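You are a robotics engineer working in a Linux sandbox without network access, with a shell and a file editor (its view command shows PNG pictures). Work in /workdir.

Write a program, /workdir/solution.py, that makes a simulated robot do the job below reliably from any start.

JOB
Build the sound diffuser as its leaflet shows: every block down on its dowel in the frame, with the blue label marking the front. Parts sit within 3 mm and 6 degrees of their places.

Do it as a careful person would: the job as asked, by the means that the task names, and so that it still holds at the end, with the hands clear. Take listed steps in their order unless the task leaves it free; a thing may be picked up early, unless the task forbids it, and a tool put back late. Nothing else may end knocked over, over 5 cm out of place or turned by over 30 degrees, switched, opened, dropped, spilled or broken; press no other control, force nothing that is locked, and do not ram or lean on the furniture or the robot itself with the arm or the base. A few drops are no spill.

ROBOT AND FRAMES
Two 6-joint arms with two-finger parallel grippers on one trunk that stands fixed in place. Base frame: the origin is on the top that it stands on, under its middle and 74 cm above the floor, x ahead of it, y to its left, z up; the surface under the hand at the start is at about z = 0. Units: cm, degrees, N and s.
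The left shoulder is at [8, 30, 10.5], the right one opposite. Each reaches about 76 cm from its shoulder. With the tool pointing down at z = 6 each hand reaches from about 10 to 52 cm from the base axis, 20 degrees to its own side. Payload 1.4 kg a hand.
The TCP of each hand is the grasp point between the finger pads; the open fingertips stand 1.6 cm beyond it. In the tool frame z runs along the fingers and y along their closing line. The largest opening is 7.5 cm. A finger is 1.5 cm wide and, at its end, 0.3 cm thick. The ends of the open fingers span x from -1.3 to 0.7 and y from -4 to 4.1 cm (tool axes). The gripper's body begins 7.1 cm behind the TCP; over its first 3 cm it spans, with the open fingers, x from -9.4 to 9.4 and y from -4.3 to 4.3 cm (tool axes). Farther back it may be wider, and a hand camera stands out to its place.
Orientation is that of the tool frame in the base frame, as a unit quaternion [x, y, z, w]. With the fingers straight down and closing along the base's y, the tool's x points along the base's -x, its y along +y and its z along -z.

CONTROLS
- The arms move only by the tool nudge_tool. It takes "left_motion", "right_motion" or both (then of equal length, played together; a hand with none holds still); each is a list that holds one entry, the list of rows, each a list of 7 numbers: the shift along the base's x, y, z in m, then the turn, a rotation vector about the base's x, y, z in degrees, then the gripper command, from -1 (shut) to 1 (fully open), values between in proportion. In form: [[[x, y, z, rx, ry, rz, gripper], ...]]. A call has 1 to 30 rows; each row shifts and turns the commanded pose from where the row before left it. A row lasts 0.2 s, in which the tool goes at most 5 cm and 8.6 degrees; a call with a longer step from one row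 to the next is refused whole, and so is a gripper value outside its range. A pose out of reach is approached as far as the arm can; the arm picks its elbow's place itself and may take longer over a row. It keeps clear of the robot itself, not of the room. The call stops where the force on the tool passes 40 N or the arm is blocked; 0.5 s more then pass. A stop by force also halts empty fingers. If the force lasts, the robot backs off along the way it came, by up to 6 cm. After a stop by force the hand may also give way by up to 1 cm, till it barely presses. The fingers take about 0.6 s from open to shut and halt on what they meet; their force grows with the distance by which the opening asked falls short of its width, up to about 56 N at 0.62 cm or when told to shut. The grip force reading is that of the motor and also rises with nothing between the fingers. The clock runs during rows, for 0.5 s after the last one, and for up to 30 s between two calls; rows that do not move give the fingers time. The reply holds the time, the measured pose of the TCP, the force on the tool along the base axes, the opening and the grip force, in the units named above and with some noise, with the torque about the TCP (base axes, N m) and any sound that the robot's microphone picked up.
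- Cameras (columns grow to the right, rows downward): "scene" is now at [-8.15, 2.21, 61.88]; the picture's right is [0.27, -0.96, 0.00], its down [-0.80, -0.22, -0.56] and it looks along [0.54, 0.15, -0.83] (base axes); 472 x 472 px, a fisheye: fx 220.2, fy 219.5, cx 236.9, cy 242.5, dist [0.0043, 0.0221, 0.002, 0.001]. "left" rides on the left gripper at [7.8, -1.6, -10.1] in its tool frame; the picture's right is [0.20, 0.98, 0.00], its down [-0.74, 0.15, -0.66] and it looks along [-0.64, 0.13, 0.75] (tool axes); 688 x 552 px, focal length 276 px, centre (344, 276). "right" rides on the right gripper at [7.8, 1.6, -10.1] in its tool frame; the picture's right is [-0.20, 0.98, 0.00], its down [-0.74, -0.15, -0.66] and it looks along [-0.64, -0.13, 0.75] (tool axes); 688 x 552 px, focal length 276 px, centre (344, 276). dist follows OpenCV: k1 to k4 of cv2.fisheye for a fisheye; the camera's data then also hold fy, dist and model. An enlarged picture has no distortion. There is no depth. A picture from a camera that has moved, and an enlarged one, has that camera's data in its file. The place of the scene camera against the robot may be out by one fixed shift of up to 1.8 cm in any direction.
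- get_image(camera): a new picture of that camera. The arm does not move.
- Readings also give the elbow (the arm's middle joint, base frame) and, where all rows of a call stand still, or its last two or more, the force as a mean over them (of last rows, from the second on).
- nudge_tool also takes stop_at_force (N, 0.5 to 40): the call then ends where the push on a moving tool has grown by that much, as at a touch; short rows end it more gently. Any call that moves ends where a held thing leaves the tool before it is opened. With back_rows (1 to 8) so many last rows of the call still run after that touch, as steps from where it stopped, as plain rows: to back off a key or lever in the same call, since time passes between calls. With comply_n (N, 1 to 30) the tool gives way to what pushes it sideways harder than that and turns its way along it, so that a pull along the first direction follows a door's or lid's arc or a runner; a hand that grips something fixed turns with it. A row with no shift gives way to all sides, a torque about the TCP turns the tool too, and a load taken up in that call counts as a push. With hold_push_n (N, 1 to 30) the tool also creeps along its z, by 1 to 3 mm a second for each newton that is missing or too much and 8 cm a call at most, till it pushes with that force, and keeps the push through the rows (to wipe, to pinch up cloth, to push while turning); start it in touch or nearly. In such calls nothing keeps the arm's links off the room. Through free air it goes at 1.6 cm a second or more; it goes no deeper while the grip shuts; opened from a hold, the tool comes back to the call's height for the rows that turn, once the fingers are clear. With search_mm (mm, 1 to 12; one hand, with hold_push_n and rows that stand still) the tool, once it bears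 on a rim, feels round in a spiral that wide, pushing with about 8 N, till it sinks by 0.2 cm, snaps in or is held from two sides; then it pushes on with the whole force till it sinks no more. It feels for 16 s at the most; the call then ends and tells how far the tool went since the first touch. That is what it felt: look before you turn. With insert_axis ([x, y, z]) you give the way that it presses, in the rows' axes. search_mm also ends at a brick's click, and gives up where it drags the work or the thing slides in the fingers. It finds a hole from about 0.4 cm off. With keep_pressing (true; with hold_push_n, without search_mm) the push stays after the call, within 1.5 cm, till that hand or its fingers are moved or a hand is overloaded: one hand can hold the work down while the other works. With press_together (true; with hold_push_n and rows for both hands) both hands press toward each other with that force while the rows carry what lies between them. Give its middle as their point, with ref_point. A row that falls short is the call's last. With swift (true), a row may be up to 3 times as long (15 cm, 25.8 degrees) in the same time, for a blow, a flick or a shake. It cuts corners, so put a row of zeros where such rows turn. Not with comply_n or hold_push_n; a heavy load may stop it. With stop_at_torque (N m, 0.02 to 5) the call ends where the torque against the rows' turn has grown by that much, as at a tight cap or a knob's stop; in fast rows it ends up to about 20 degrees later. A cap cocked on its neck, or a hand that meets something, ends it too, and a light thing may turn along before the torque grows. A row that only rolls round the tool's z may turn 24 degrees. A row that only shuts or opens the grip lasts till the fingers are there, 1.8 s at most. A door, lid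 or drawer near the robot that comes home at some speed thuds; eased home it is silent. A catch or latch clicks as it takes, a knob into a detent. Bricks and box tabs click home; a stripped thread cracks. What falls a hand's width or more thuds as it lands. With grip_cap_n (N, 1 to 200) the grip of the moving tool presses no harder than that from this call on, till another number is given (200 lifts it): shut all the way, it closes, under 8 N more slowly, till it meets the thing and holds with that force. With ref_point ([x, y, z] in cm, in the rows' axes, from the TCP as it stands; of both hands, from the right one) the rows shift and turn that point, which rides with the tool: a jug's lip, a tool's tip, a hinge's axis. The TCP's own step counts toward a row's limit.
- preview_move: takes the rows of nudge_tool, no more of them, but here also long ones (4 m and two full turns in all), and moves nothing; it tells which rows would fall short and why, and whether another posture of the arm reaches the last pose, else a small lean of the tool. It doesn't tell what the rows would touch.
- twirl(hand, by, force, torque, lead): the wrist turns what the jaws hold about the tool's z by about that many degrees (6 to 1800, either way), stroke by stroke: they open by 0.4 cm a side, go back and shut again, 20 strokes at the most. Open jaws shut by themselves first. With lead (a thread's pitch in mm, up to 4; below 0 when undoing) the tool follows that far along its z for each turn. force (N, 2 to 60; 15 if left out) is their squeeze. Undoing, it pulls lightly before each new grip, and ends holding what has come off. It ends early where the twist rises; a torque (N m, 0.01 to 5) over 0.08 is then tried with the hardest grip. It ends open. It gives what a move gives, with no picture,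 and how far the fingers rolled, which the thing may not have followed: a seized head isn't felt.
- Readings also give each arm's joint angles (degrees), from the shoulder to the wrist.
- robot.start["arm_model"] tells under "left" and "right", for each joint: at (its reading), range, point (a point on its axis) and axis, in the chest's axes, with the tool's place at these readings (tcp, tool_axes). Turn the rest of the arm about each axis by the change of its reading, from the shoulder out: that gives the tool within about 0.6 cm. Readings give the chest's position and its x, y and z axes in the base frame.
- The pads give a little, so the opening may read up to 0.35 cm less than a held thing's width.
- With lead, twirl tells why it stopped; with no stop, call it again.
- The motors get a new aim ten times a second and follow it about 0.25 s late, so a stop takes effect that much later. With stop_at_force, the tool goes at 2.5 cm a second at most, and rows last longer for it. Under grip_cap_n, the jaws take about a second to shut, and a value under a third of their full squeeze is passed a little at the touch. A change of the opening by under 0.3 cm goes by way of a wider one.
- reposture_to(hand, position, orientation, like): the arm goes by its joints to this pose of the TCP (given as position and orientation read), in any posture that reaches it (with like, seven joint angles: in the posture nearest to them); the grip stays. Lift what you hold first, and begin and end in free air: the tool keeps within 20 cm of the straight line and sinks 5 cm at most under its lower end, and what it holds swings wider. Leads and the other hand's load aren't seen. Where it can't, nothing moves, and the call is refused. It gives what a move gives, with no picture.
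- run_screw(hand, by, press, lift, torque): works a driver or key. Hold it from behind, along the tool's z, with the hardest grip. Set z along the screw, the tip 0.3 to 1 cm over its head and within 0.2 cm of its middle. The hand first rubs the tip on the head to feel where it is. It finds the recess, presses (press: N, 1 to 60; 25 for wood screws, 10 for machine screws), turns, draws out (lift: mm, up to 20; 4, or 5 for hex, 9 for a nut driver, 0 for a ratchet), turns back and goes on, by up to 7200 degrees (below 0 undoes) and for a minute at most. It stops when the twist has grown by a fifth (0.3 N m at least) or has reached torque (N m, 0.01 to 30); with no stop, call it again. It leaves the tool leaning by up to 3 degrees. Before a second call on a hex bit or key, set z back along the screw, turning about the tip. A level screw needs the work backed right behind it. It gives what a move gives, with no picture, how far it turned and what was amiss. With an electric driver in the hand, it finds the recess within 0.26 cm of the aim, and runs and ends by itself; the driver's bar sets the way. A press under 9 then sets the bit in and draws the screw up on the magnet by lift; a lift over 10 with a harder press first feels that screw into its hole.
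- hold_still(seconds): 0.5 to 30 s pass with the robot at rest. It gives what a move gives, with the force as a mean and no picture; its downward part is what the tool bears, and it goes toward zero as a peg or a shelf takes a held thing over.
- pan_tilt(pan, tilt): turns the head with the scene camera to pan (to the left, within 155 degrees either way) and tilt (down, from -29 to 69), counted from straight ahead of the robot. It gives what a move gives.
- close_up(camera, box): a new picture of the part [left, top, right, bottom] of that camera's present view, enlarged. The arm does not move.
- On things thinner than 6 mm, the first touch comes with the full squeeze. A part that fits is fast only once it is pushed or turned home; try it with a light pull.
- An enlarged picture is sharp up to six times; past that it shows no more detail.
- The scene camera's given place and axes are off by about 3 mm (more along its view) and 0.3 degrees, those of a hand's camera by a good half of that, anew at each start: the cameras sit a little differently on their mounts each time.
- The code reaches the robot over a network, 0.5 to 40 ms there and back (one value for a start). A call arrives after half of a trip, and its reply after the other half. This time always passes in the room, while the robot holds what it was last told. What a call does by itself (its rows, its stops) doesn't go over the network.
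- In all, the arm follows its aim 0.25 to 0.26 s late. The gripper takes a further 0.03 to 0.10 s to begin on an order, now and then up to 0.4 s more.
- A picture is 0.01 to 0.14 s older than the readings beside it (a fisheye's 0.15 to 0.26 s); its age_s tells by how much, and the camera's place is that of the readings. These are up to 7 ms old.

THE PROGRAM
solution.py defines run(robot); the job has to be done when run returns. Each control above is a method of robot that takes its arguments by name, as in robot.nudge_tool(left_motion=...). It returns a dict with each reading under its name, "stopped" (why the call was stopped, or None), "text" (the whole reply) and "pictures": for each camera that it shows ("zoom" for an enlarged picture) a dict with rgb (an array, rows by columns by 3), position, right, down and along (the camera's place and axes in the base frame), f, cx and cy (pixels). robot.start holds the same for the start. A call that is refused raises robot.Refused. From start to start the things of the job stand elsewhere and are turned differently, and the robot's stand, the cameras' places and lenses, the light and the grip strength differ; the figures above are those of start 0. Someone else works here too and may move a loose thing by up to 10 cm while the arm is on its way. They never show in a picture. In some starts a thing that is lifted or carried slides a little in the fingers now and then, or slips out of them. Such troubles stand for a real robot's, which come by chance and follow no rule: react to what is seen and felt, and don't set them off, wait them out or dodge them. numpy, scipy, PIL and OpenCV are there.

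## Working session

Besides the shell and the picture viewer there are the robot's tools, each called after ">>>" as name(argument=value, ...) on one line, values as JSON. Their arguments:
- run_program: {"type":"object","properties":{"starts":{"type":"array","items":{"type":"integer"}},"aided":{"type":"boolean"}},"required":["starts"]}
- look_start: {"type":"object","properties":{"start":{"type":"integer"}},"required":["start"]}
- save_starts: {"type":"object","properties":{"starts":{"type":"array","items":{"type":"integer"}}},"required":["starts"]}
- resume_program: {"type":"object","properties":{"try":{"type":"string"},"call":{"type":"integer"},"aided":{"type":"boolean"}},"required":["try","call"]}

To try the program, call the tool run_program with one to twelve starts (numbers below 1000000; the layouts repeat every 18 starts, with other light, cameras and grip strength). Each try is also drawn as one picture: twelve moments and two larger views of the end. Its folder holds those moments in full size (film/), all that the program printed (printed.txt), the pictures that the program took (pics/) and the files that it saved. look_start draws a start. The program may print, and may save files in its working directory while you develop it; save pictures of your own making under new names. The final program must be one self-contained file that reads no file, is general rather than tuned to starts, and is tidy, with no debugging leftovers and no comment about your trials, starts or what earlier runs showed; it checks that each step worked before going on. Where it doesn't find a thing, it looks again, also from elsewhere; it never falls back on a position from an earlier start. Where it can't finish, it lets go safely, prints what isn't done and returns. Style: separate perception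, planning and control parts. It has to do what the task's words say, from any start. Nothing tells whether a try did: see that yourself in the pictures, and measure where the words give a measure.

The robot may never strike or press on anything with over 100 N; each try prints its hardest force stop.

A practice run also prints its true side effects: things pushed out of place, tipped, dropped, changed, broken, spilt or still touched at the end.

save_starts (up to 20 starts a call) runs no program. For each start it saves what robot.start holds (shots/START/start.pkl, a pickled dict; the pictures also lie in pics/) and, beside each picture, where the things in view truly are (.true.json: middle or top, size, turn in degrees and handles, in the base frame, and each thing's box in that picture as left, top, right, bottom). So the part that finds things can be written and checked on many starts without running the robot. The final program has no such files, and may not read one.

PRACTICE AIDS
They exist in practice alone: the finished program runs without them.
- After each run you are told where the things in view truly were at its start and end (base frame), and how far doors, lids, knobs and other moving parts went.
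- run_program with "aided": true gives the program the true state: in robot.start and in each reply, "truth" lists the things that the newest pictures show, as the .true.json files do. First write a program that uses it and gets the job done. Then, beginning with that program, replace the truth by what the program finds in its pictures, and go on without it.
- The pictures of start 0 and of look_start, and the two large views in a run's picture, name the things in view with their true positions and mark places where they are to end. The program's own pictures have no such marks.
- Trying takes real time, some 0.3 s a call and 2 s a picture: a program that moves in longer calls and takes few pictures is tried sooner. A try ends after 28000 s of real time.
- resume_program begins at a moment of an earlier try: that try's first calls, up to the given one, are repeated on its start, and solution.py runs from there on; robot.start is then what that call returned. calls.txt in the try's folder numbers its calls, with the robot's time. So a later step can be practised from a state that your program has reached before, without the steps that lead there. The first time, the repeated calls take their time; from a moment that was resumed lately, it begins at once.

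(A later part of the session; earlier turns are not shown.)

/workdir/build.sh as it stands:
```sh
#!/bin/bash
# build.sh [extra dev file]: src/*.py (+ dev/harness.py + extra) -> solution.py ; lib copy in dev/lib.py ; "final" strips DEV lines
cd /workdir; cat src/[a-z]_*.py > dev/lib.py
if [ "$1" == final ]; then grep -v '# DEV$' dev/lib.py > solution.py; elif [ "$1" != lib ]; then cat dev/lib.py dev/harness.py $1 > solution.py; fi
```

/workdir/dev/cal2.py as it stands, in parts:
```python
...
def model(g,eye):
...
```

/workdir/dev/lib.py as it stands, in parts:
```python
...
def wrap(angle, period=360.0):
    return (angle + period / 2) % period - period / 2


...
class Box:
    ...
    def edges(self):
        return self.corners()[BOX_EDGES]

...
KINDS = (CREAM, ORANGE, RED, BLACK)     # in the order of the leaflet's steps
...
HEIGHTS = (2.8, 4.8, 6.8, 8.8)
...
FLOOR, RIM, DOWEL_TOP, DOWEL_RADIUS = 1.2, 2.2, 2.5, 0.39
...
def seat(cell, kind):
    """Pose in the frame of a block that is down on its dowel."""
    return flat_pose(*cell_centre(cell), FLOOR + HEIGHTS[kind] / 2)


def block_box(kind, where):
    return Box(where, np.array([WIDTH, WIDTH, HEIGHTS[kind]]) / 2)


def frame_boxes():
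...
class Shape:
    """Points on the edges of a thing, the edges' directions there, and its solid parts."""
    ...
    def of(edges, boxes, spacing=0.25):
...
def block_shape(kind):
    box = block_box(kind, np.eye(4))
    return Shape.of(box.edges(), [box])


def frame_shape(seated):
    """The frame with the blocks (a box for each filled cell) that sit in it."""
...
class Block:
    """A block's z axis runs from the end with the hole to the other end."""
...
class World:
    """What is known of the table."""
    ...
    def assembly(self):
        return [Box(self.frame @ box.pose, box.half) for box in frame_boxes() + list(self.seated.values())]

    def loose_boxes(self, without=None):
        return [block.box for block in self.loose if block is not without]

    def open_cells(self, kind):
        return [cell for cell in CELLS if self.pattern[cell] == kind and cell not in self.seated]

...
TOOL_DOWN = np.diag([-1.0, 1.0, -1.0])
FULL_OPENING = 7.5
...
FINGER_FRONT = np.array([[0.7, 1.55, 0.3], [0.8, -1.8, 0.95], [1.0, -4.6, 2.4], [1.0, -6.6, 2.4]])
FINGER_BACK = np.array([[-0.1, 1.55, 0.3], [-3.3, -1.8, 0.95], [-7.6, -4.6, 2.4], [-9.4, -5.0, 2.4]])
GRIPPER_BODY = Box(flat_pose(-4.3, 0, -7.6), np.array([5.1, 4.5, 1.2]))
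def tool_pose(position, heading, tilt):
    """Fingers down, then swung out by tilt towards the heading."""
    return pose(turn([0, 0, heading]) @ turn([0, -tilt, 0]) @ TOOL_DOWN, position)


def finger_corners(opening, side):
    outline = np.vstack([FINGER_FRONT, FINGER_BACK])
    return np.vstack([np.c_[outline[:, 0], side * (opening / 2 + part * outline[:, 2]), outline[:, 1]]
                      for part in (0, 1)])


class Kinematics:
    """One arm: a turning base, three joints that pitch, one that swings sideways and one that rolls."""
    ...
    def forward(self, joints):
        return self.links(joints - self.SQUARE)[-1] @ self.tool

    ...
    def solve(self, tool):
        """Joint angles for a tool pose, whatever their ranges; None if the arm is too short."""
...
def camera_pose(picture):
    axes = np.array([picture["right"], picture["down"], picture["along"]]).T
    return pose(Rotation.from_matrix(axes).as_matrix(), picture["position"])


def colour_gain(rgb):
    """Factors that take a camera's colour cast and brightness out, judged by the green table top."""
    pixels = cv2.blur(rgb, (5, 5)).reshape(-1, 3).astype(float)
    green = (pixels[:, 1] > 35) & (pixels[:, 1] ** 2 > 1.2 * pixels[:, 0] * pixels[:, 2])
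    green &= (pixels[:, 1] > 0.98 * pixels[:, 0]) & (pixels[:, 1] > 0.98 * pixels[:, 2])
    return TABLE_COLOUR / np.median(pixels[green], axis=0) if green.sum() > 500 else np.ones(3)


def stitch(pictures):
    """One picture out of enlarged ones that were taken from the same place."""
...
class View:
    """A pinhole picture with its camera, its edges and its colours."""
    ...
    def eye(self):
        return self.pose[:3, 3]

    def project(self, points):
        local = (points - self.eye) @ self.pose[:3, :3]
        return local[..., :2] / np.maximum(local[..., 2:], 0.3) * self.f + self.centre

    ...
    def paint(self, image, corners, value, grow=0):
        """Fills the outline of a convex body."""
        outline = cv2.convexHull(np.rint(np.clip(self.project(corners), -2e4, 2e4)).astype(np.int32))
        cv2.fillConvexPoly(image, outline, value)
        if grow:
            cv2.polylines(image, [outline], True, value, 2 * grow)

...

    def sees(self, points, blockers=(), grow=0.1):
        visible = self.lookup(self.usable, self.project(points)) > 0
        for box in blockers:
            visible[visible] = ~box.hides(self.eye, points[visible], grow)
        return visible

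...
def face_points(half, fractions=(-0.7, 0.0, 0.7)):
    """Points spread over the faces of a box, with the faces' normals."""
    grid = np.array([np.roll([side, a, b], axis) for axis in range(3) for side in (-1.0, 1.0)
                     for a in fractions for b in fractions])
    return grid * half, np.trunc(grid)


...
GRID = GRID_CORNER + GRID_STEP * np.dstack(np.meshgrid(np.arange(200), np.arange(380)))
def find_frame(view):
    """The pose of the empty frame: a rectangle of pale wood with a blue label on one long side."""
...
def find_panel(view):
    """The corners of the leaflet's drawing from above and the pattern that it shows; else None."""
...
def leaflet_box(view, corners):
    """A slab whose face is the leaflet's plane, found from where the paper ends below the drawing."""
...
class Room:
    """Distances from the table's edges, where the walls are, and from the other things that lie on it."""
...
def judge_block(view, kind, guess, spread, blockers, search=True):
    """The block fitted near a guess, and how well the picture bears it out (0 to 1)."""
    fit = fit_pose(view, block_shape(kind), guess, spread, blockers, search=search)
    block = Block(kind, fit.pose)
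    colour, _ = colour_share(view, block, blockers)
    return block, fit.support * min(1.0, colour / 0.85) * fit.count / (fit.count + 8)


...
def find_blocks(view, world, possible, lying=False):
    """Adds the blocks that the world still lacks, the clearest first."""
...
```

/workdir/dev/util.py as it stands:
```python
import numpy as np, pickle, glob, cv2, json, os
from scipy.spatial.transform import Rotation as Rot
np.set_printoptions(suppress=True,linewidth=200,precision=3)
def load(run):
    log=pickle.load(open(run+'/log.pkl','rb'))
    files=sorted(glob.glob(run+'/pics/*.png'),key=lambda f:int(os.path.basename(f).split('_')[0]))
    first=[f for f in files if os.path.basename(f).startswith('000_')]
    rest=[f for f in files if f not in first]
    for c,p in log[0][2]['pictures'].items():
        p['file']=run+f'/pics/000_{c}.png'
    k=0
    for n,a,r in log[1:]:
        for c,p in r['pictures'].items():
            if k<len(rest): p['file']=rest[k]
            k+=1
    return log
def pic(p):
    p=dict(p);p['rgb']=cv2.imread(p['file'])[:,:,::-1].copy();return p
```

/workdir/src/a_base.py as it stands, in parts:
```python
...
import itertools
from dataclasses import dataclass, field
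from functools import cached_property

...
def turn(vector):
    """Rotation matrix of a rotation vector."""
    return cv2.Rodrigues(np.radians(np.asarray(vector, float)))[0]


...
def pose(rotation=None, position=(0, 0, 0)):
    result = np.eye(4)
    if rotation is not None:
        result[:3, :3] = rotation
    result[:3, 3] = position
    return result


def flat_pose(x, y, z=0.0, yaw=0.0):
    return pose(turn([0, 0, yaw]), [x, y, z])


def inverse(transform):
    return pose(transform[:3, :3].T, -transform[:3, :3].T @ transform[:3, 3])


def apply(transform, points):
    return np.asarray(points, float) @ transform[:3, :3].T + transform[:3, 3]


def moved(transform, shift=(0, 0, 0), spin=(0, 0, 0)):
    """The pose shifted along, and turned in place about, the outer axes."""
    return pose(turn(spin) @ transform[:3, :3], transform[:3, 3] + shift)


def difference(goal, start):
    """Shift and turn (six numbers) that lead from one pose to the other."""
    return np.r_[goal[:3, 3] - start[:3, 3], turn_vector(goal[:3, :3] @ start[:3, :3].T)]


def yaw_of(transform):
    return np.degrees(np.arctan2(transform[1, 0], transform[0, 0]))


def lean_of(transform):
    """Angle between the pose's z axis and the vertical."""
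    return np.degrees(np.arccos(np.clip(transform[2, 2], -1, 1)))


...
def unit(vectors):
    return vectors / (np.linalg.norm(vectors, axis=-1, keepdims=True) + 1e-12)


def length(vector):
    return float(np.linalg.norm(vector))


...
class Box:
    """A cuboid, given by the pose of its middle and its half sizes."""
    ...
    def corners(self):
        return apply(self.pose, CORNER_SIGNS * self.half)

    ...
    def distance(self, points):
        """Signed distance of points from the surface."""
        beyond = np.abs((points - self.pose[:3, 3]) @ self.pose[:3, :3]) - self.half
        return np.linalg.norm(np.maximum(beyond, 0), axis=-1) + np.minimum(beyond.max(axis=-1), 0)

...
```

View /workdir/v/a.png

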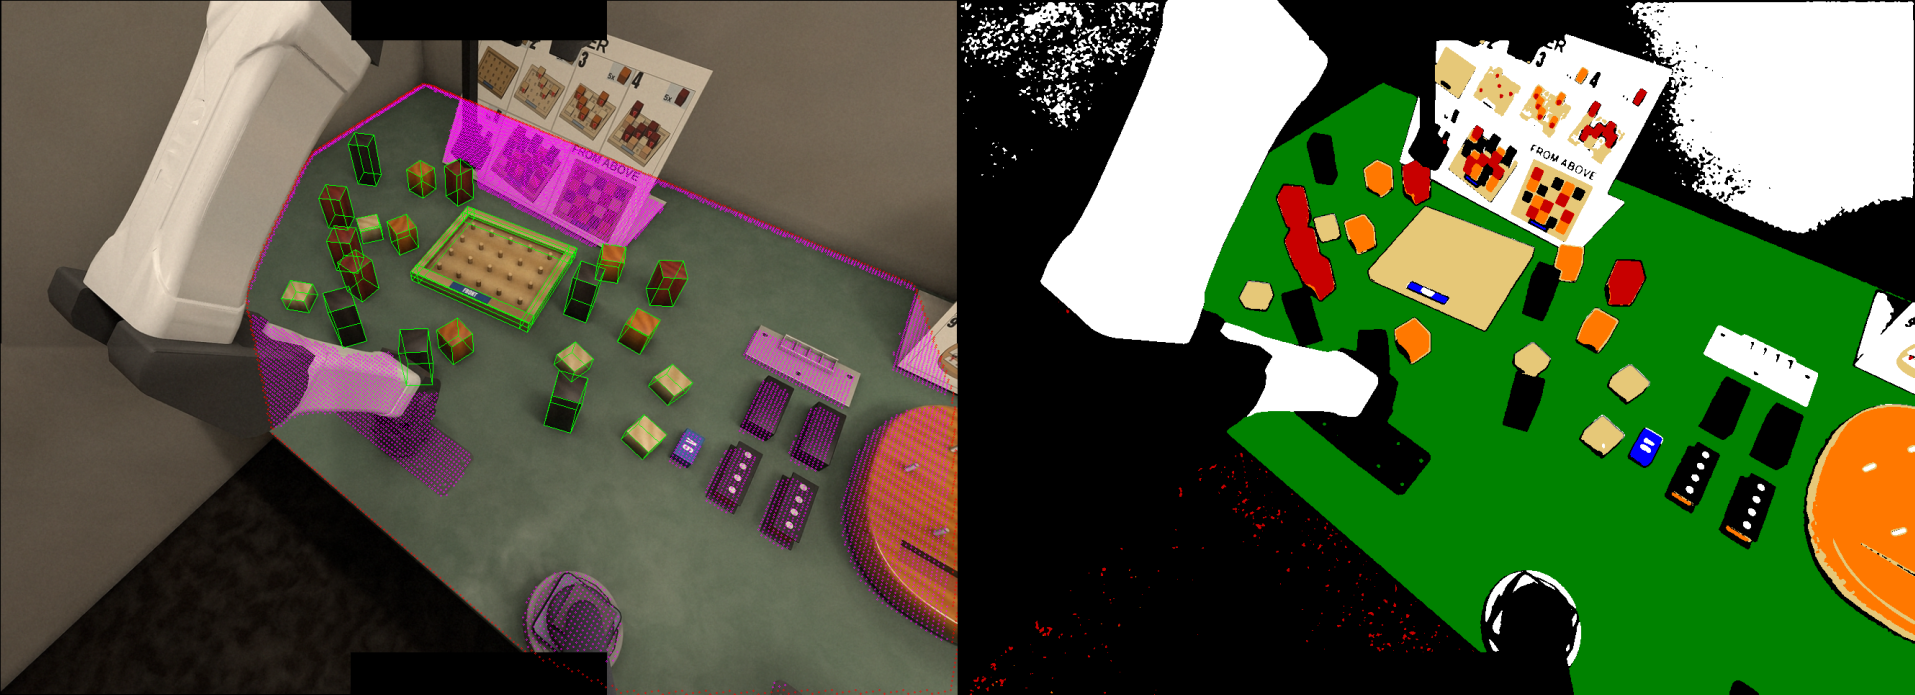

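```bash
cd /workdir; cat >> src/c_kin.py <<'E'

def spheres_along(a, b, radius, spacing):
    count = int(length(np.subtract(b, a)) / spacing) + 2
    return np.c_[np.linspace(a, b, count), np.full(count, radius)]


def box_along(a, b, radius):
    along = unit(b - a)
    side = unit(np.cross(along, [0.01, 0.0, 1.0]))
    return Box(pose(np.c_[along, side, np.cross(along, side)], (a + b) / 2), np.array([length(b - a) / 2, 0, 0]) + radius)


@lru_cache(maxsize=None)
def hand_spheres(opening, camera_side):
    """Spheres (x, y, z, radius) in the tool's axes that cover the hand, with more margin away from the tips."""
    parts = []
    for level in (0, 0.25, 0.5, 0.75, 1, 1.33, 1.67, 2, 3):
        front, back = (np.array([np.interp(level, range(4), column) for column in edge.T])
                       for edge in (FINGER_FRONT, FINGER_BACK))
        for side, thickness in itertools.product((-1, 1), (0, front[2])):
            y = side * (opening / 2 + thickness)
            parts.append(spheres_along([front[0], y, front[1]], [back[0], y, back[1]], 0.25 + 0.15 * level, 1.3))
    for y, z in itertools.product(np.linspace(-4.3, 4.3, 7), (-6.6, -8.5)):
        parts.append(spheres_along([-9.3, y, z], [0.7, y, z], 0.9, 1.6))
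    camera = [8.5, 1.75 * camera_side, -11.0]
    parts += [[[*camera, 2.4]], spheres_along([-2, 0, -12.2], camera, 1.4, 1.5),
              spheres_along([-4.4, 0, -11], [-4.4, 0, -17], 4.0, 3)]
    return np.vstack(parts)


class ArmModel:
    """An arm's shape, and where its tool truly is for a reading, as learnt from the hand's camera."""
    # Unknowns: six joint offsets, sag of three joints, shift of the arm's base, shift of the camera.
    SPREAD = np.array([1.2, 1.2, 1.2, 1.5, 1.5, 1.5, 0.5, 0.5, 0.5, 0.8, 0.8, 0.2, 0.12, 0.12, 0.12])
    NOISE = np.array([0.15, 0.15, 0.12, 0.35, 0.35, 0.35])

    def __init__(self, start, hand):
        self.hand, self.kinematics = hand, Kinematics(start, hand)
        self.mount = inverse(self.read(start)) @ camera_pose(start["pictures"][hand])
        self.errors, self.doubt = np.zeros(len(self.SPREAD)), np.diag(self.SPREAD ** 2)

    def read(self, reply):
        return pose(Rotation.from_quat(reply[self.hand + "_orientation"]).as_matrix(),
                    reply[self.hand + "_position"])

    def true_pose(self, reading, errors=None):
        errors = self.errors if errors is None else errors
        joints = self.kinematics.solve(reading)
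        if joints is None:
            return moved(reading, errors[9:12])
        reach = np.linalg.norm((self.kinematics.skeleton(joints) - self.kinematics.base)[:, :2], axis=1)
        joints = joints + errors[:6]
        joints[1:4] += errors[6:9] * (reach[4] - reach[:3]) / [30, 25, 7]
        return moved(self.kinematics.forward(joints), errors[9:12])

    def reading_for(self, tool):
        reading = tool
        for _ in range(3):
            error = difference(tool, self.true_pose(reading))
            reading = moved(reading, error[:3], error[3:])
        return reading

    def camera(self, reading, errors=None):
        errors = self.errors if errors is None else errors
        return self.true_pose(reading, errors) @ moved(self.mount, errors[12:])

    def learn(self, reading, camera):
        """Takes in where the camera truly was at this reading (a Kalman filter's step)."""
        expected = self.camera(reading)
        slopes = np.array([difference(self.camera(reading, self.errors + step), expected)
                           for step in 0.01 * np.eye(len(self.errors))]).T / 0.01
        gain = self.doubt @ slopes.T @ np.linalg.inv(slopes @ self.doubt @ slopes.T + np.diag(self.NOISE ** 2))
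        self.errors = self.errors + gain @ difference(camera, expected)
        self.doubt = self.doubt - gain @ slopes @ self.doubt

    def joints(self, tool):
        """The joint readings, to a fraction of a degree, that put the tool at a true pose."""
        joints = self.kinematics.solve(pose(tool[:3, :3], tool[:3, 3] - self.errors[9:12]))
        return None if joints is None else joints - self.offsets()

    def tool(self, joints):
        return moved(self.kinematics.forward(joints + self.offsets()), self.errors[9:12])

    def skeleton(self, joints):
        return self.kinematics.skeleton(joints + self.offsets()) + self.errors[9:12]

    def offsets(self):
        return self.errors[:6] + np.r_[0, self.errors[6:8], 0, 0, 0]

    def margin(self, tool):
        return self.kinematics.margin(self.joints(tool))

    @property
    def base(self):
        return np.r_[self.kinematics.base[:2] + self.errors[9:11], 0]

    def heading_to(self, point):
        return np.degrees(np.arctan2(point[1] - self.base[1], point[0] - self.base[0]))

    def pedestal(self):
        return Box(flat_pose(*self.base[:2], 7), np.array([4.0, 4.0, 7.0]))

    def spheres(self, tool, opening):
        local = hand_spheres(round(opening, 1), np.sign(self.mount[1, 3]))
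        return np.c_[apply(tool, local[:, :3]), local[:, 3]]

    def boxes(self, joints):
        """The whole arm, roughly."""
        shoulder, elbow, end, motor, wrist = self.skeleton(joints)
        tool = self.tool(joints)
        return [self.pedestal(), box_along(shoulder, elbow, 3.6), box_along(elbow, end + [0, 0, 3], 5.0),
                box_along(motor, wrist, 4.0), Box(tool @ flat_pose(-4.3, 0, -7), np.array([5.5, 6.5, 9.0])),
                Box(tool @ flat_pose(5, self.mount[1, 3], -11.3), np.array([5.8, 2.2, 2.2]))]

E
sed -i 's/^from functools import cached_property/from functools import cached_property, lru_cache/' src/a_base.py
cat > src/e_plan.py <<'E'

# ======================================================================================
# Planning
# ======================================================================================

PAD = np.array([0.05, 0.0, 0.8])    # middle of the part of the pads that holds a block
PAD_DEPTH = 0.65                    # how far below the block's top that point grips
TILTS = range(-15, 50, 5)
OPENINGS = (6.0, 5.0)               # of the fingers on their way to a block
RELEASE_OPENING = 4.7
APPROACH = 4.0                      # height of the hand above its grasp when it takes aim
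HOVER = 1.5                         # height of a carried block above its neighbours when it takes aim
MIN_MARGIN = 3.0                    # to the ends of the joints' ranges
MAST = Box(flat_pose(-1, 0, 32), np.array([4.5, 4.5, 32.0]))
PARKED = np.array([0.0, -32.0, 80.0, 15.0, 90.0, 0.0])


def raised(transform, height):
    return pose(transform[:3, :3], transform[:3, 3] + [0, 0, height])


def grasp_pose(box, closing, tilt, depth=PAD_DEPTH, slide=0.0):
    """The tool's pose, in the box's axes, that grips it from above across one of its axes."""
    up = box.pose[2, :3]
    up = unit(up - closing * (up @ closing))
    rotation = np.c_[np.cross(closing, up), closing, up] @ turn([0, -tilt, 0]) @ TOOL_DOWN
    point = up * (np.min(box.half / (np.abs(up) + 1e-6)) - depth) + [0, 0, slide]
    return pose(rotation, point - rotation @ PAD)


SIDES = np.array([[0.0, 1, 0], [-1, 0, 0], [0, -1, 0], [1, 0, 0]])


def surrounding_top(world, cell):
    """Height of the highest thing at or next to a cell."""
    return max([DOWEL_TOP] + [box.pose[2, 3] + box.half[2] for other, box in world.seated.items()
                              if np.abs(np.subtract(other, cell)).max() == 1])


@dataclass
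class Move:
    """One block taken up and put down by one hand; into a cell, or else onto the table."""
    arm: ArmModel
    block: Block
    grasp: np.ndarray       # the tool in the block's axes
    opening: float
    target: np.ndarray      # the block's pose at the end
    cell: tuple
    cost: float


class Space:
    """Tells how well an arm, with what it holds, keeps clear of a set of things."""

    def __init__(self, world, arm, boxes):
        self.arm, self.room = arm, world.room
        boxes = boxes + [world.leaflet, MAST]
        self.centres = np.array([box.pose[:3, 3] for box in boxes])
        self.rotations = np.array([box.pose[:3, :3] for box in boxes])
        self.halves = np.array([box.half for box in boxes])

    def to_boxes(self, points, chosen=slice(None)):
        beyond = np.abs((points - self.centres[chosen, None]) @ self.rotations[chosen]) - self.halves[chosen, None]
        return np.sqrt((np.maximum(beyond, 0) ** 2).sum(axis=2)) + np.minimum(beyond.max(axis=2), 0)

    def gap(self, spheres):
        """The least distance of the spheres from the things, the walls and the clutter; 4 at the most."""
        points, radii = spheres[:, :3], spheres[:, 3]
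        middle = points.mean(axis=0)
        near = self.to_boxes(middle[None])[:, 0] < np.max(np.linalg.norm(points - middle, axis=1) + radii) + 4
        distances = np.vstack([self.to_boxes(points, near), *self.room.distances(points)])
        return min(4.0, float(np.min(distances - radii)))

    def load_gap(self, box):
        points = apply(box.pose, face_points(box.half, np.linspace(-1, 1, 4))[0])
        return self.gap(np.c_[points, np.zeros(len(points))])

    def clearance(self, tool, opening, load=None):
        joints = self.arm.joints(tool)
        if joints is None:
            return -9.0
        hand = self.arm.spheres(tool, opening)
        shoulder, elbow, end, motor, _ = self.arm.skeleton(joints)
        spheres = np.vstack([hand, [[*motor, 5.0], [*end, 5.5]]])
        gaps = [self.gap(spheres), 3 * np.min(spheres[:, 2] - spheres[:, 3]),
                np.min(box_along(shoulder, elbow, 3.2).distance(hand[:, :3]) - hand[:, 3])]
        if load is not None:
            box = Box(tool @ load.pose, load.half)
            gaps += [self.load_gap(box) - 0.3, box.corners()[:, 2].min()]
        return float(min(gaps))

    def strain(self, tool, rise, opening):
        """The cost of working at a pose and straight above it; None if that can't be done."""
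        margin = min(self.arm.margin(raised(tool, -0.5)), self.arm.margin(raised(tool, rise)))
        if margin < MIN_MARGIN:
            return None
        gap = self.clearance(tool, opening)
        if gap >= 0:
            gap = min(gap, self.clearance(raised(tool, rise), opening))
        return None if gap < 0 else 8 / margin + 0.6 / (gap + 0.15)

    def lifted(self, tool, height):
        """A pose above this one, leaning outward or drawn in as little as the arm's reach allows."""
        heading = np.radians(self.arm.heading_to(tool[:3, 3]))
        out, side = np.array([np.cos(heading), np.sin(heading), 0]), np.array([np.sin(heading), -np.cos(heading), 0])
        for lean in range(0, 65, 5):
            above = moved(raised(tool, max(0, height - tool[2, 3])), -0.05 * lean * out, lean * side)
            if self.arm.margin(above) >= MIN_MARGIN:
                return above
        return tool

    def path(self, start, goal, opening, load=None):
        """Poses that lead from start to goal, no higher than it takes to keep clear; None if none do."""
        ends = np.array([start[:3, 3], goal[:3, 3]])
        at_ends = np.array([self.clearance(tool, opening, load) for tool in (start, goal)])
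        best, best_slack = None, -0.8
        for height in (0, 8, 11, 14, 17, 20, 23, 27, 32):
            stops = [self.arm.joints(t) for t in (start, self.lifted(start, height), self.lifted(goal, height), goal)]
            if any(stop is None for stop in stops):
                continue
            poses = [self.arm.tool(joints) for a, b in zip(stops, stops[1:])
                     for joints in np.linspace(a, b, int(np.abs(b - a).max() / 2) + 2)[1:]]
            slack = np.inf
            for tool in poses:
                wanted = min(1.5, *(at_ends - 0.2 + 0.1 * np.linalg.norm((ends - tool[:3, 3])[:, :2], axis=1)))
                slack = min(slack, self.clearance(tool, opening, load) - wanted)
                if slack < best_slack:
                    break
            if slack >= 0:
                return poses
            if slack > best_slack:
                best, best_slack = poses, slack
        return best


class Planner:
    """Chooses which hand takes which block to where, and how it grips."""

    def __init__(self, world, arms):
        self.world, self.arms = world, arms
        self.setbacks = []      # (hand, tool pose) where a grasp or a fit went wrong

    def space(self, arm, without=None):
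        boxes = self.world.assembly() + self.world.loose_boxes(without) + [a.pedestal() for a in self.arms]
        return Space(self.world, arm, boxes)

    def distrust(self, arm, tool):
        errors = (difference(tool, other) for hand, other in self.setbacks if hand == arm.hand)
        return sum(3.0 for error in errors if length(error[:3]) < 2 and length(error[3:]) < 25)

    def pick(self, space, block, grasp):
        """Cost and opening of one way to take a block; None if it can't be done."""
        tool = block.pose @ grasp
        ways = [(space.strain(tool, APPROACH, opening), opening) for opening in OPENINGS]
        return min([(cost + 0.5 * (OPENINGS[0] - opening) + self.distrust(space.arm, tool), opening)
                    for cost, opening in ways if cost is not None], default=None)

    def picks(self, arm, block, tilts=TILTS):
        """For each tilt, the best way (cost, opening, grasp) to take a standing block."""
        space, best = self.space(arm, block), {}
        for tilt, side in itertools.product(tilts, SIDES):
            grasp = grasp_pose(block_box(block.kind, np.eye(4)), side, tilt)
            way = self.pick(space, block, grasp)
            if way and (tilt not in best or way[0] < best[tilt][0]):
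                best[tilt] = (*way, grasp)
        return best

    def fittings(self, arm, kind):
        """For each tilt, the best way (cost, cell, tool pose) to put a block of this kind into the frame."""
        space, best = self.space(arm), {}
        for cell, tilt, side in itertools.product(self.world.open_cells(kind), TILTS, SIDES):
            tool = self.world.frame @ seat(cell, kind) @ grasp_pose(block_box(kind, np.eye(4)), side, tilt)
            cost = space.strain(tool, surrounding_top(self.world, cell) + HOVER - FLOOR, RELEASE_OPENING)
            if cost is not None:
                cost += ((tilt - 10) / 20) ** 2 + self.distrust(arm, tool)
                if tilt not in best or cost < best[tilt][0]:
                    best[tilt] = (cost, cell, tool)
        return best

    def direct_moves(self, block, fittings):
        for arm in self.arms:
            for tilt, (cost, opening, grasp) in self.picks(arm, block, fittings[arm]).items():
                more, cell, tool = fittings[arm][tilt]
                yield Move(arm, block, grasp, opening, tool @ inverse(grasp), cell, cost + more)

    def free_spots(self, block):
        """Places on the table with room around them, the roomiest first."""
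        space = self.space(self.arms[0], block)
        points = np.c_[GRID[::4, ::4].reshape(-1, 2), np.ones(GRID[::4, ::4, 0].size)]
        points = points[(points[:, 0] > 8) & (np.linalg.norm(points - self.world.frame[:3, 3], axis=1) < 42)]
        room = np.vstack([space.to_boxes(points), *self.world.room.distances(points)]).min(axis=0)
        spots = []
        for index in np.argsort(-room):
            if room[index] > 4.2 and all(length(points[index, :2] - spot) > 3.5 for spot in spots):
                spots.append(points[index, :2])
        return spots

    def set_down(self, block, picks, there):
        """The best move that stands a block at another place on the table."""
        moves = []
        for arm in self.arms:
            for tilt, (more, _, release) in self.picks(arm, there, picks[arm]).items():
                cost, opening, grasp = picks[arm][tilt]
                moves.append(Move(arm, block, grasp, opening, there.pose @ release @ inverse(grasp), None, cost + more))
        return cheapest(moves)

    def relays(self, block, fittings):
        """Moves that stand a block where a hand can take it on to the frame."""
        picks = {arm: self.picks(arm, block) for arm in self.arms}
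        givers, takers = ([arm for arm in self.arms if ways[arm]] for ways in (picks, fittings))
        if not givers or not takers:
            return
        after = Planner(replace(self.world, loose=[b for b in self.world.loose if b is not block]), self.arms)
        spots = [spot for spot in self.free_spots(block)
                 if all(any(16 < length(spot - arm.base[:2]) < 48 for arm in arms) for arms in (givers, takers))]
        for spot in spots[:6]:
            there = Block(block.kind, flat_pose(*spot, HEIGHTS[block.kind] / 2, givers[0].heading_to(spot)))
            first, second = after.set_down(block, picks, there), cheapest(after.direct_moves(there, fittings))
            if first and second:
                yield replace(first, cost=first.cost + second.cost)

    def next_move(self, kind):
        blocks = [block for block in self.world.loose if block.kind == kind]
        standing = [block for block in blocks if lean_of(block.pose) < 20]
        fittings = {arm: self.fittings(arm, kind) for arm in self.arms}
        moves = [move for block in standing for move in self.direct_moves(block, fittings)]
        if not moves or cheapest(moves).cost > 8:
            moves += [move for block in standing for move in self.relays(block, fittings)]
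        return cheapest(moves)

    def viewpoints(self, arm):
        """A few unlike poses from which the hand's camera sees the frame."""
        space, centre, poses = self.space(arm), self.world.frame[:3, 3], []
        heading = arm.heading_to(centre)
        for swivel, tilts in ((0, (20, 30, 40)), (50, (10, 20, 30)), (-50, (10, 20, 30)), (0, (0, 5, 10))):
            options = (tool_pose(centre + turn([0, 0, heading]) @ [-back, 0, height], heading + swivel, tilt)
                       for back in (0, 4, 8, 12) for height in (11, 15) for tilt in tilts)
            poses += itertools.islice((tool for tool in options if arm.margin(tool) > 6
                                       and space.clearance(tool, OPENINGS[0]) > 3), 1)
        return poses


def cheapest(moves):
    return min(moves, key=lambda move: move.cost, default=None)

E
sed -i 's/^from dataclasses import dataclass, field/from dataclasses import dataclass, field, replace/' src/a_base.py; ./build.sh lib
cat > dev/t_plan.py <<'E'
import sys,time;sys.path.insert(0,'dev')
from util import load,pic
from lib import *
np.set_printoptions(suppress=True,precision=1,linewidth=200)
def world_of(run):
    log=load(run);S=log[0][2]
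    p=stitch([pic(r['pictures']['zoom']) for n,k,r in log if n=='close_up'][:6]);v=View(p,camera_pose(p),colour_gain(p['rgb']))
    w=World();F=find_frame(v);w.frame=flat_pose(*F[:2,3],0,yaw_of(F));v.pose=w.frame@inverse(F)@v.pose
    c,w.pattern=find_panel(v);w.leaflet=leaflet_box(v,c);w.room=Room(v,[])
    find_blocks(v,w,lambda c:(w.room.distances(c)[0]>2)&(w.leaflet.distance(c)>1)&(c[:,0]>4)&(np.linalg.norm(c-w.frame[:3,3],axis=1)<55))
    w.room=Room(v,w.assembly()+w.loose_boxes());return w,S
def simulate(w,S,verbose=False):
    arms=[ArmModel(S,h) for h in('left','right')];P=Planner(w,arms);t0=time.time();o=[]
    for kind in KINDS:
        while w.open_cells(kind):
            m=P.next_move(kind)
            if m is None: o.append(f'STUCK{[b.pose[:2,3] for b in w.loose if b.kind==kind]}');break
            a=m.arm;T0=raised(m.block.pose@m.grasp,APPROACH);T1=m.target@m.grasp;rise=surrounding_top(w,m.cell)+HOVER-FLOOR if m.cell else APPROACH
            p1=P.space(a).path(a.tool(PARKED),T0,m.opening);p2=P.space(a,m.block).path(T0,raised(T1,rise),3.8,block_box(m.block.kind,inverse(m.grasp)))
            if m.cell:w.loose.remove(m.block);w.seated[m.cell]=block_box(kind,seat(m.cell,kind))
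            else:m.block.pose=m.target
            p3=P.space(a).path(raised(T1,3),a.tool(PARKED),4.7)
            o.append(f"{a.hand[0]}{'corb'[m.block.kind]}{''.join(map(str,m.cell)) if m.cell else '>>'}/{np.degrees(np.arcsin(-T1[2,0])):.0f}/{m.cost:.0f}"+''.join(f'!{i}' for i,p in enumerate((p1,p2,p3)) if p is None))
            if len(o)>50:break
    print(' '.join(o),f'{time.time()-t0:.0f}s')
if __name__=='__main__':
    for run in sys.argv[1:]:simulate(*world_of(run))
E
python3 dev/t_plan.py runs/006_start{0,13,6}
```

```text
lc31/10/1 lc13/10/2 lc22/20/2 rc42/30/4 lc00/-0/5 lo20/20/2 lo40/20/2 lo02/10/2 lo33/20/2 lo11/20/3 lr32/15/1 lr03/15/2 lr41/20/2 lr10/10/3 lr21/35/6 lb01/20/2 lb30/20/2 lb23/20/2 lb43/20/2 lb12/15/5 15s
lc13/10/1 lc31/10/2 lc42/10/3 lc22/15/3 lc00/15/7 lo02/10/2 lo20/20/2 lo33/25/3 lo40/40/4 STUCK[array([53.2, 45.3])] lr10/15/1 lr03/10/2 lr21/30/4 lr32/30/5 STUCK[] lb12/20/2 lb30/20/2 lb43/25/2 lb01/25/2 lb>>/10/5 lb23/20/2 13s
lc31/10/1 lc13/10/2 lc42/15/2 lc22/15/2 lc00/10/6 lo20/10/1 lo40/10/1 lo02/-5/3 lo33/30/3 lo11/30/4 lr41/15/1 lr03/15/2 lr32/20/2 lr10/30/5 lr21/35/5 lb30/20/2 lb01/20/2 lb23/15/2 lb43/40/4 STUCK[array([14.1, 33.7])] 14s
```

```bash
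cd /workdir; cat > src/f_ctl.py <<'E'

# ======================================================================================
# Control
# ======================================================================================

class Setback(Exception):
    """A step did not work out; the table has to be looked at anew."""


class Arm:
    """Moves one arm and reads its camera. Poses are true ones, as far as the arm's model knows."""
    ROW = np.array([2.6, 6.5])      # the longest shift and turn of one row
    MAX_ROWS = 30

    def __init__(self, robot, hand):
        self.robot, self.hand, self.model = robot, hand, ArmModel(robot.start, hand)
        self.picture = robot.start["pictures"][hand]
        self.gain = colour_gain(self.picture["rgb"])
        self.note(robot.start)
        self.command, self.grip = self.reading, self.opening

    def note(self, reply):
        self.reading, self.opening = self.model.read(reply), reply[self.hand + "_opening"]
        self.force = np.array(reply.get(self.hand + "_mean force", reply[self.hand + "_wrist_force"]))
        self.joints = np.array(reply[self.hand + "_joint angles"])[Kinematics.JOINTS]

    @property
    def tool(self):
        return self.model.true_pose(self.reading)

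    def play(self, commands, **options):
        """Runs one row for each commanded pose. Returns why the robot stopped, or None."""
        for first in range(0, len(commands), self.MAX_ROWS):
            poses = [self.command] + commands[first:first + self.MAX_ROWS]
            rows = [np.r_[difference(b, a) / [100, 100, 100, 1, 1, 1], 2 * self.grip / FULL_OPENING - 1].tolist()
                    for a, b in zip(poses, poses[1:])]
            reply = self.robot.nudge_tool(**{self.hand + "_motion": [rows]}, **options)
            self.note(reply)
            stopped = reply["stopped"] or next((text for key, text in reply.items() if "out of reach" in key), None)
            self.command = self.reading if stopped else poses[-1]
            if stopped:
                return stopped
        return None

    def glide(self, commands, pace=1.0, rest=2, **options):
        """Goes smoothly through commanded poses, then rests for some rows."""
        poses = [self.command] + list(commands)
        steps = np.array([difference(b, a) for a, b in zip(poses, poses[1:])])
        marks = np.r_[0, np.cumsum((np.linalg.norm(steps.reshape(-1, 2, 3), axis=2) / self.ROW).max(axis=1) + 1e-6)]
        count = int(marks[-1] / pace) + (4 if marks[-1] > pace else 1)
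        speed = np.minimum(1, (np.minimum(np.arange(count), np.arange(count)[::-1]) + 1) / 3)
        rows = []
        for place in np.interp(marks[-1] * np.cumsum(speed) / speed.sum(), marks, np.arange(len(marks))):
            index = min(int(place), len(steps) - 1)
            rows.append(moved(poses[index], *np.split((place - index) * steps[index], 2)))
        return self.play(rows + [poses[-1]] * rest, **options)

    def follow(self, tools, pace=1.0, rest=2):
        stopped = self.glide([self.model.reading_for(tool) for tool in tools], pace, rest)
        if stopped:
            raise Setback(f"the {self.hand} arm was stopped: {stopped}")

    def shift(self, shift, spin=(0, 0, 0), about=None, pace=0.3, rest=2, **options):
        """Moves the commanded pose on from where it is, turning about a point near the tool."""
        lever = np.zeros(3) if about is None else self.tool[:3, 3] - about
        return self.glide([moved(self.command, shift + turn(spin) @ lever - lever, spin)], pace, rest, **options)

    def settle_at(self, tool, tolerance=0.15):
        """Makes up for the distance by which the soft joints rest off their command."""
        for _ in range(3):
            error = difference(tool, self.tool)
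            if length(error[:3]) < tolerance and length(error[3:]) < 1.0:
                return
            self.shift(np.clip(0.8 * error[:3], -0.6, 0.6), np.clip(0.6 * error[3:], -2, 2))

    def set_fingers(self, opening, rows=3):
        self.grip = opening
        self.play([self.command] * rows)

    def look(self, point=None, zoom=2.0):
        """A view from the hand, enlarged around a point if one is given, with the gripper masked out."""
        if point is None:
            picture = self.robot.get_image(camera=self.hand)["pictures"][self.hand]
        else:
            whole = View(self.picture, self.model.camera(self.reading), self.gain)
            half = whole.size / zoom / 2
            middle = np.clip(whole.project(point), half, whole.size - half)
            box = [int(v) for v in np.r_[middle - half, middle + half]]
            picture = self.robot.close_up(camera=self.hand, box=box)["pictures"]["zoom"]
        self.reading = camera_pose(picture) @ inverse(self.model.mount)
        view = View(picture, self.model.camera(self.reading), self.gain)
        tool = self.tool
        for corners in (finger_corners(self.opening, -1), finger_corners(self.opening, 1), GRIPPER_BODY.corners()):
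            view.paint(view.usable, apply(tool, corners), 0, grow=round(view.f / 70))
        return view


class Head:
    """The scene camera. It sees sharply only through enlarged pictures, which are stitched together."""

    def __init__(self, robot):
        self.robot, self.lens = robot, robot.start["pictures"]["scene"]
        self.pose, self.correction, self.gain = camera_pose(self.lens), np.eye(4), None

    def face(self, pan, tilt=55.0):
        self.robot.pan_tilt(pan=float(pan), tilt=tilt)
        self.robot.hold_still(seconds=0.5)
        self.correction = np.eye(4)

    def enlarge(self, low, high):
        lens = self.lens
        window = np.array(list(itertools.product(*np.linspace(low, high, 5).T)))
        matrix = np.array([[lens["f"], 0, lens["cx"]], [0, lens.get("fy", lens["f"]), lens["cy"]], [0, 0, 1]])
        pixels = cv2.fisheye.distortPoints(window[None], matrix, np.array(lens["dist"]))[0]
        pixels = np.clip(pixels, 0, lens["rgb"].shape[1::-1])
        box = [int(v) for v in np.r_[np.floor(pixels.min(axis=0)), np.ceil(pixels.max(axis=0))]]
        return self.robot.close_up(camera="scene", box=box)["pictures"]["zoom"]

    def look(self, points=None, tile=0.62):
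        """A view that holds these points, or else all of the table before the robot."""
        low, high = np.array([-0.92, -0.61]), np.array([0.92, 0.61])
        if points is not None:
            local = apply(inverse(self.pose), points)
            flat = np.clip(local[:, :2] / local[:, 2:], -1.3, 1.3)
            low, high = flat.min(axis=0) - 0.02, flat.max(axis=0) + 0.02
        counts = np.ceil((high - low) / tile).astype(int)
        size = (high - low) / counts
        picture = stitch([self.enlarge(low + size * index - 0.01, low + size * index + size + 0.01)
                          for index in np.ndindex(*counts)])
        if points is None:
            self.gain = colour_gain(picture["rgb"])
        self.pose = self.correction @ camera_pose(picture)
        return View(picture, self.pose, self.gain)

    def level(self, view, frame):
        """Corrects the camera's place so that the frame lies flat on the table; returns the frame's pose."""
        level = flat_pose(*frame[:2, 3], 0, yaw_of(frame))
        self.correction = level @ inverse(frame) @ self.correction
        self.pose = view.pose = level @ inverse(frame) @ view.pose
        return level

E
cat > dev/harness.py <<'E'

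import pickle, time, traceback
np.set_printoptions(suppress=True,precision=2,linewidth=200)
class Log:
    def __init__(s,robot):
        s.r=robot;s.start=robot.start;s.Refused=robot.Refused;s.log=[('start',{},s.strip(robot.start))]
    def strip(s,r):
        d=dict(r);d['pictures']={c:{k:v for k,v in p.items() if k!='rgb'} for c,p in r.get('pictures',{}).items()};d['fits']=[];return d
    def __getattr__(s,n):
        def f(**k):
            r=getattr(s.r,n)(**k); s.log.append((n,k,s.strip(r)))
            odd={a:b for a,b in r.items() if not(a.startswith(('left_','right_','chest','head')) or 'allow' in a or a in('t','text','pictures','truth','taken','zoom')) and b is not None}
            if odd and n!='close_up':dev('ODD',odd)
            return r
        return f
    def save(s): pickle.dump(s.log,open('log.pkl','wb'))
LOG=None;DEVF=None
def dev(*a):
    print(len(LOG.log)-1,*a,file=DEVF,flush=True)
_fit_pose=fit_pose
def fit_pose(view,shape,guess,spread,blockers=(),pivot=None,search=True):
    f=_fit_pose(view,shape,guess,spread,blockers,pivot,search)
    if LOG:LOG.log[-1][2]['fits'].append(dict(cam=view.pose,boxes=[(b.pose,b.half) for b in shape.boxes],guess=guess,pose=f.pose,support=f.support,count=f.count,spread=spread,pivot=pivot,gain=view.gain,blockers=[(b.pose,b.half) for b in blockers] if view.size[0]==688 else []))
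    return f
def harness(main):
    def run(robot):
        global LOG,DEVF
        LOG=Log(robot);DEVF=open('dev.txt','w');t0=time.time()
        try:main(LOG)
        except Exception:dev(traceback.format_exc());print('CRASH',traceback.format_exc()[-300:])
        finally:LOG.save();dev('real time',round(time.time()-t0),'cpu',round(time.process_time()))
    return run
E
cat > dev/exp1.py <<'E'
AIM=[0.5,0.5,0.3,1,1,3]
class Job:
    def __init__(self,robot):
        self.robot=robot;self.head=Head(robot);self.arms={h:Arm(robot,h) for h in('left','right')};self.world=World()
        self.planner=Planner(self.world,[a.model for a in self.arms.values()])
    def survey(self):
        w=self.world
        for a in self.arms.values():a.follow([a.model.tool(q) for q in np.linspace(a.joints,PARKED,30)],rest=0)
        self.head.face(15);v=self.head.look();w.frame=self.head.level(v,find_frame(v))
        c,w.pattern=find_panel(v);w.leaflet=leaflet_box(v,c);w.room=Room(v,[])
        find_blocks(v,w,lambda c:(w.room.distances(c)[0]>2)&(w.leaflet.distance(c)>1)&(c[:,0]>4)&(np.linalg.norm(c-w.frame[:3,3],axis=1)<55))
        w.room=Room(v,w.assembly()+w.loose_boxes());dev('blocks',len(w.loose),w.frame[:3,3],yaw_of(w.frame))
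    def travel(self,a,goal,block=None,load=None,rest=2):
        a.follow(self.planner.space(a.model,block).path(a.tool,goal,max(a.opening,a.grip),load)+[goal],rest=rest)
    def park(self,a):self.travel(a,a.model.tool(PARKED),rest=0)
    def calibrate(self,a):
        w=self.world;a.grip=6
        for i,T in enumerate(self.planner.viewpoints(a.model)):
            self.travel(a,T);v=a.look()
            f=fit_pose(v,frame_shape(w.seated),w.frame,[1,1,.6,2.5,2.5,2.5] if i==0 else [.5,.5,.4,1.5,1.5,1.5],w.loose_boxes(),pivot=pose(position=v.eye))
            cam=w.frame@inverse(f.pose)@v.pose;dev('cal',a.hand,round(f.support,2),difference(cam,v.pose))
            if f.support>.55:a.model.learn(a.reading,cam)
        dev('errors',a.model.errors);self.park(a)
    def pick(self,a,m):
        w=self.world;a.grip=m.opening;b=m.block
        self.travel(a,raised(b.pose@m.grasp,APPROACH))
        others=w.assembly()+w.loose_boxes(b)
        seen,q=judge_block(a.look(),b.kind,b.pose,AIM,others);dev('aim',round(q,2),difference(seen.pose,b.pose))
        a.follow([raised(seen.pose@m.grasp,2.2),seen.pose@m.grasp],pace=.35);a.settle_at(seen.pose@m.grasp)
        s2,q=judge_block(a.look(seen.pose[:3,3]),b.kind,seen.pose,[.2,.2,.2,1,1,1],others);dev('at',round(q,2),difference(s2.pose,seen.pose),difference(s2.pose@m.grasp,a.tool))
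        a.settle_at(s2.pose@m.grasp);a.set_fingers(0);dev('closed',a.opening)
        a.shift([0,0,APPROACH],pace=.5,rest=0)
    def measure(self,a,m,zoom=True,search=False):
        w=self.world;b=m.block;h=HEIGHTS[b.kind]
        v=a.look(apply(a.tool@self.held,[0,0,-h/4]) if zoom else None)
        blk=a.tool@self.held
        f=fit_pose(v,block_shape(b.kind),blk,[.3,.15,.3,1,4,1],[Box(self.seen@x.pose,x.half) for x in frame_boxes()+list(w.seated.values())],pivot=a.tool@flat_pose(*PAD),search=search)
        blk=f.pose;dh=difference(inverse(a.tool)@blk,self.held);self.held=inverse(a.tool)@blk
        g=fit_pose(v,frame_shape(w.seated),self.seen,[.3,.3,.2,.6,.6,1] if search else [.15,.15,.1,.4,.4,.4],w.loose_boxes(b)+[block_box(b.kind,blk)],pivot=pose(position=m.target[:3,3]))
        dg=difference(g.pose,self.seen);self.seen=g.pose
        goal=self.seen@inverse(w.frame)@m.target@flat_pose(0,0,-h/2);foot=blk@flat_pose(0,0,-h/2)
        e=difference(goal,foot);self.foot=foot[:3,3]
        dev('  e',e,'sup',round(f.support,2),round(g.support,2),g.count,'dh',dh,'dg',dg,'F',a.force,'cmd',difference(a.command,a.reading)[:3])
        return e
    def place(self,a,m):
        w=self.world;b=m.block;self.held=inverse(m.grasp);self.seen=w.frame
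        top=surrounding_top(w,m.cell)-FLOOR
        self.travel(a,raised(m.target@m.grasp,top+HOVER),b,block_box(b.kind,self.held))
        e=self.measure(a,m,False,True)
        self.insert(a,m,e,top)
        a.set_fingers(RELEASE_OPENING);e=self.measure(a,m)
        a.shift([0,0,4],pace=.5,rest=0)
        w.loose.remove(b);w.seated[m.cell]=block_box(b.kind,seat(m.cell,b.kind))
    def insert(self,a,m,e,top):
        for i in range(8):
            k=1 if i==0 else .7
            a.shift(k*(e[:3]+[0,0,top+.25]),k*e[3:],about=self.foot);e=self.measure(a,m)
            if length(e[:2])<.05 and length(e[3:])<1:break
        dev(' down')
        for i in range(12):
            d=min(.6 if i==0 else 1.,-e[2]+.2);z=e[2]
            a.shift([.5*e[0],.5*e[1],-d],.3*e[3:],about=self.foot,pace=.1);e=self.measure(a,m)
            if e[2]>-.1 or difference(a.command,a.reading)[2]<-1:break
def main(robot):
    j=Job(robot);j.survey()
    for a in j.arms.values():j.calibrate(a)
    for kind in KINDS[:2]:
        while j.world.open_cells(kind):
            m=j.planner.next_move(kind);a=j.arms[m.arm.hand];T=m.target@m.grasp
            dev('MOVE',a.hand,kind,m.block.pose[:2,3],m.cell,'tilt',round(np.degrees(np.arcsin(-T[2,0]))),'head',round(wrap(yaw_of(T)+180)))
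            j.pick(a,m)
            if m.cell:j.place(a,m)
            else:
                j.travel(a,raised(T,4),m.block,block_box(kind,inverse(m.grasp)));a.follow([T],pace=.3);a.set_fingers(5.5);a.shift([0,0,4]);m.block.pose=m.target
            j.park(a)
        j.head.look(j.world.assembly()[0].corners()+[0,0,1])
run=harness(main)
E
cat > dev/show.py <<'E'
# show.py run cols scale [-n] call... : pictures of these calls with the fits drawn
import sys;sys.path.insert(0,'dev')
from util import *
from lib import *
run,cols,sc=sys.argv[1],int(sys.argv[2]),float(sys.argv[3]);log=load(run);ims=[];plain='-n' in sys.argv
for i in map(int,[a for a in sys.argv[4:] if a!='-n']):
    while not log[i][2]['pictures']:i-=1
    r=log[i][2];p=pic(list(r['pictures'].values())[0]);im=cv2.resize(p['rgb'][:,:,::-1],None,fx=sc,fy=sc,interpolation=cv2.INTER_CUBIC if sc>1 else cv2.INTER_AREA)
    im=(255*(im/255)**.8).astype(np.uint8)
    for f in ([] if plain else r['fits']):
        v=View(p,f['cam'],np.ones(3));B=[Box(f['pose']@a,b) for a,b in f['boxes']]
        X=Shape.of(np.vstack([b.edges() for b in B]),B,.3).points;ok=v.sees(X,B,-.01)&v.sees(X,[Box(*b) for b in f['blockers']])
        for u in v.project(X[ok]):cv2.circle(im,tuple(((u+.5)*sc-.5).round().astype(int)),1,(0,255,0) if len(B)>1 else (255,0,255),-1)
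    cv2.putText(im,str(i),(3,14),0,.5,(0,255,255));ims.append(im)
H=max(i.shape[0] for i in ims);W=max(i.shape[1] for i in ims);o=np.zeros(((len(ims)+cols-1)//cols*H,cols*W,3),np.uint8)
for k,i in enumerate(ims):o[k//cols*H:k//cols*H+i.shape[0],k%cols*W:k%cols*W+i.shape[1]]=i
cv2.imwrite('v/a.png',o)
E
./build.sh dev/exp1.py; python3 -c "import solution"
```

```text
(no output)
```

>>> run_program(starts=[18], aided=true)

```text
start 18: the program ran to its end; ended at 550 s after 374 calls; force stops 0; side effects: none; picture: runs/008_start18/film.png
truly, at the start (base frame, cm): diffuser frame middle [38.4, 19.6, 1.3], turned -94.0 degrees; diffuser block middle [46.2, 36.4, 3.4], turned -77.0 degrees; diffuser block middle [21.8, 53.8, 1.4], turned 26.0 degrees; diffuser block middle [38.8, 3.8, 4.4], turned -105.0 degrees; diffuser block middle [46.6, 3.1, 2.4], turned -74.0 degrees; diffuser block middle [18.0, -4.0, 4.4], turned -71.0 degrees; diffuser block middle [38.2, -3.8, 2.4], turned -85.0 degrees; diffuser block middle [20.7, 3.2, 4.4], turned -70.0 degrees; diffuser block middle [24.7, -3.6, 1.4], turned 124.0 degrees; diffuser block middle [23.3, 26.0, 3.4], turned -90.0 degrees; diffuser block middle [31.2, 35.9, 1.4], turned -73.0 degrees; diffuser block middle [18.4, 34.7, 4.4], turned -76.0 degrees; diffuser block middle [46.5, 42.9, 2.4], turned -124.0 degrees; diffuser block middle [16.4, 41.6, 3.4], turned -83.0 degrees; diffuser block middle [25.9, -13.5, 1.4], turned -117.0 degrees; diffuser block middle [26.3, 42.2, 3.4], turned -106.0 degrees
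truly, at the end (base frame, cm): diffuser frame middle [38.4, 19.6, 1.3], turned -94.0 degrees; diffuser block middle [46.2, 36.4, 3.4], turned -77.0 degrees; diffuser block middle [36.2, 15.9, 2.6], turned 176.0 degrees; diffuser block middle [38.8, 3.8, 4.4], turned -105.0 degrees; diffuser block middle [36.8, 23.6, 3.6], turned -94.0 degrees; diffuser block middle [18.0, -4.0, 4.4], turned -71.0 degrees; diffuser block middle [43.9, 15.4, 3.6], turned -3.0 degrees; diffuser block middle [20.7, 3.2, 4.4], turned -70.0 degrees; diffuser block middle [33.2, 27.6, 2.6], turned 176.0 degrees; diffuser block middle [23.3, 26.0, 3.4], turned -90.0 degrees; diffuser block middle [44.4, 23.1, 2.6], turned -4.0 degrees; diffuser block middle [18.4, 34.7, 4.4], turned -76.0 degrees; diffuser block middle [40.8, 27.1, 3.6], turned 176.0 degrees; diffuser block middle [16.4, 41.6, 3.4], turned -83.0 degrees; diffuser block middle [40.3, 19.5, 2.6], turned -93.0 degrees; diffuser block middle [26.3, 42.2, 3.4], turned -106.0 degrees
```

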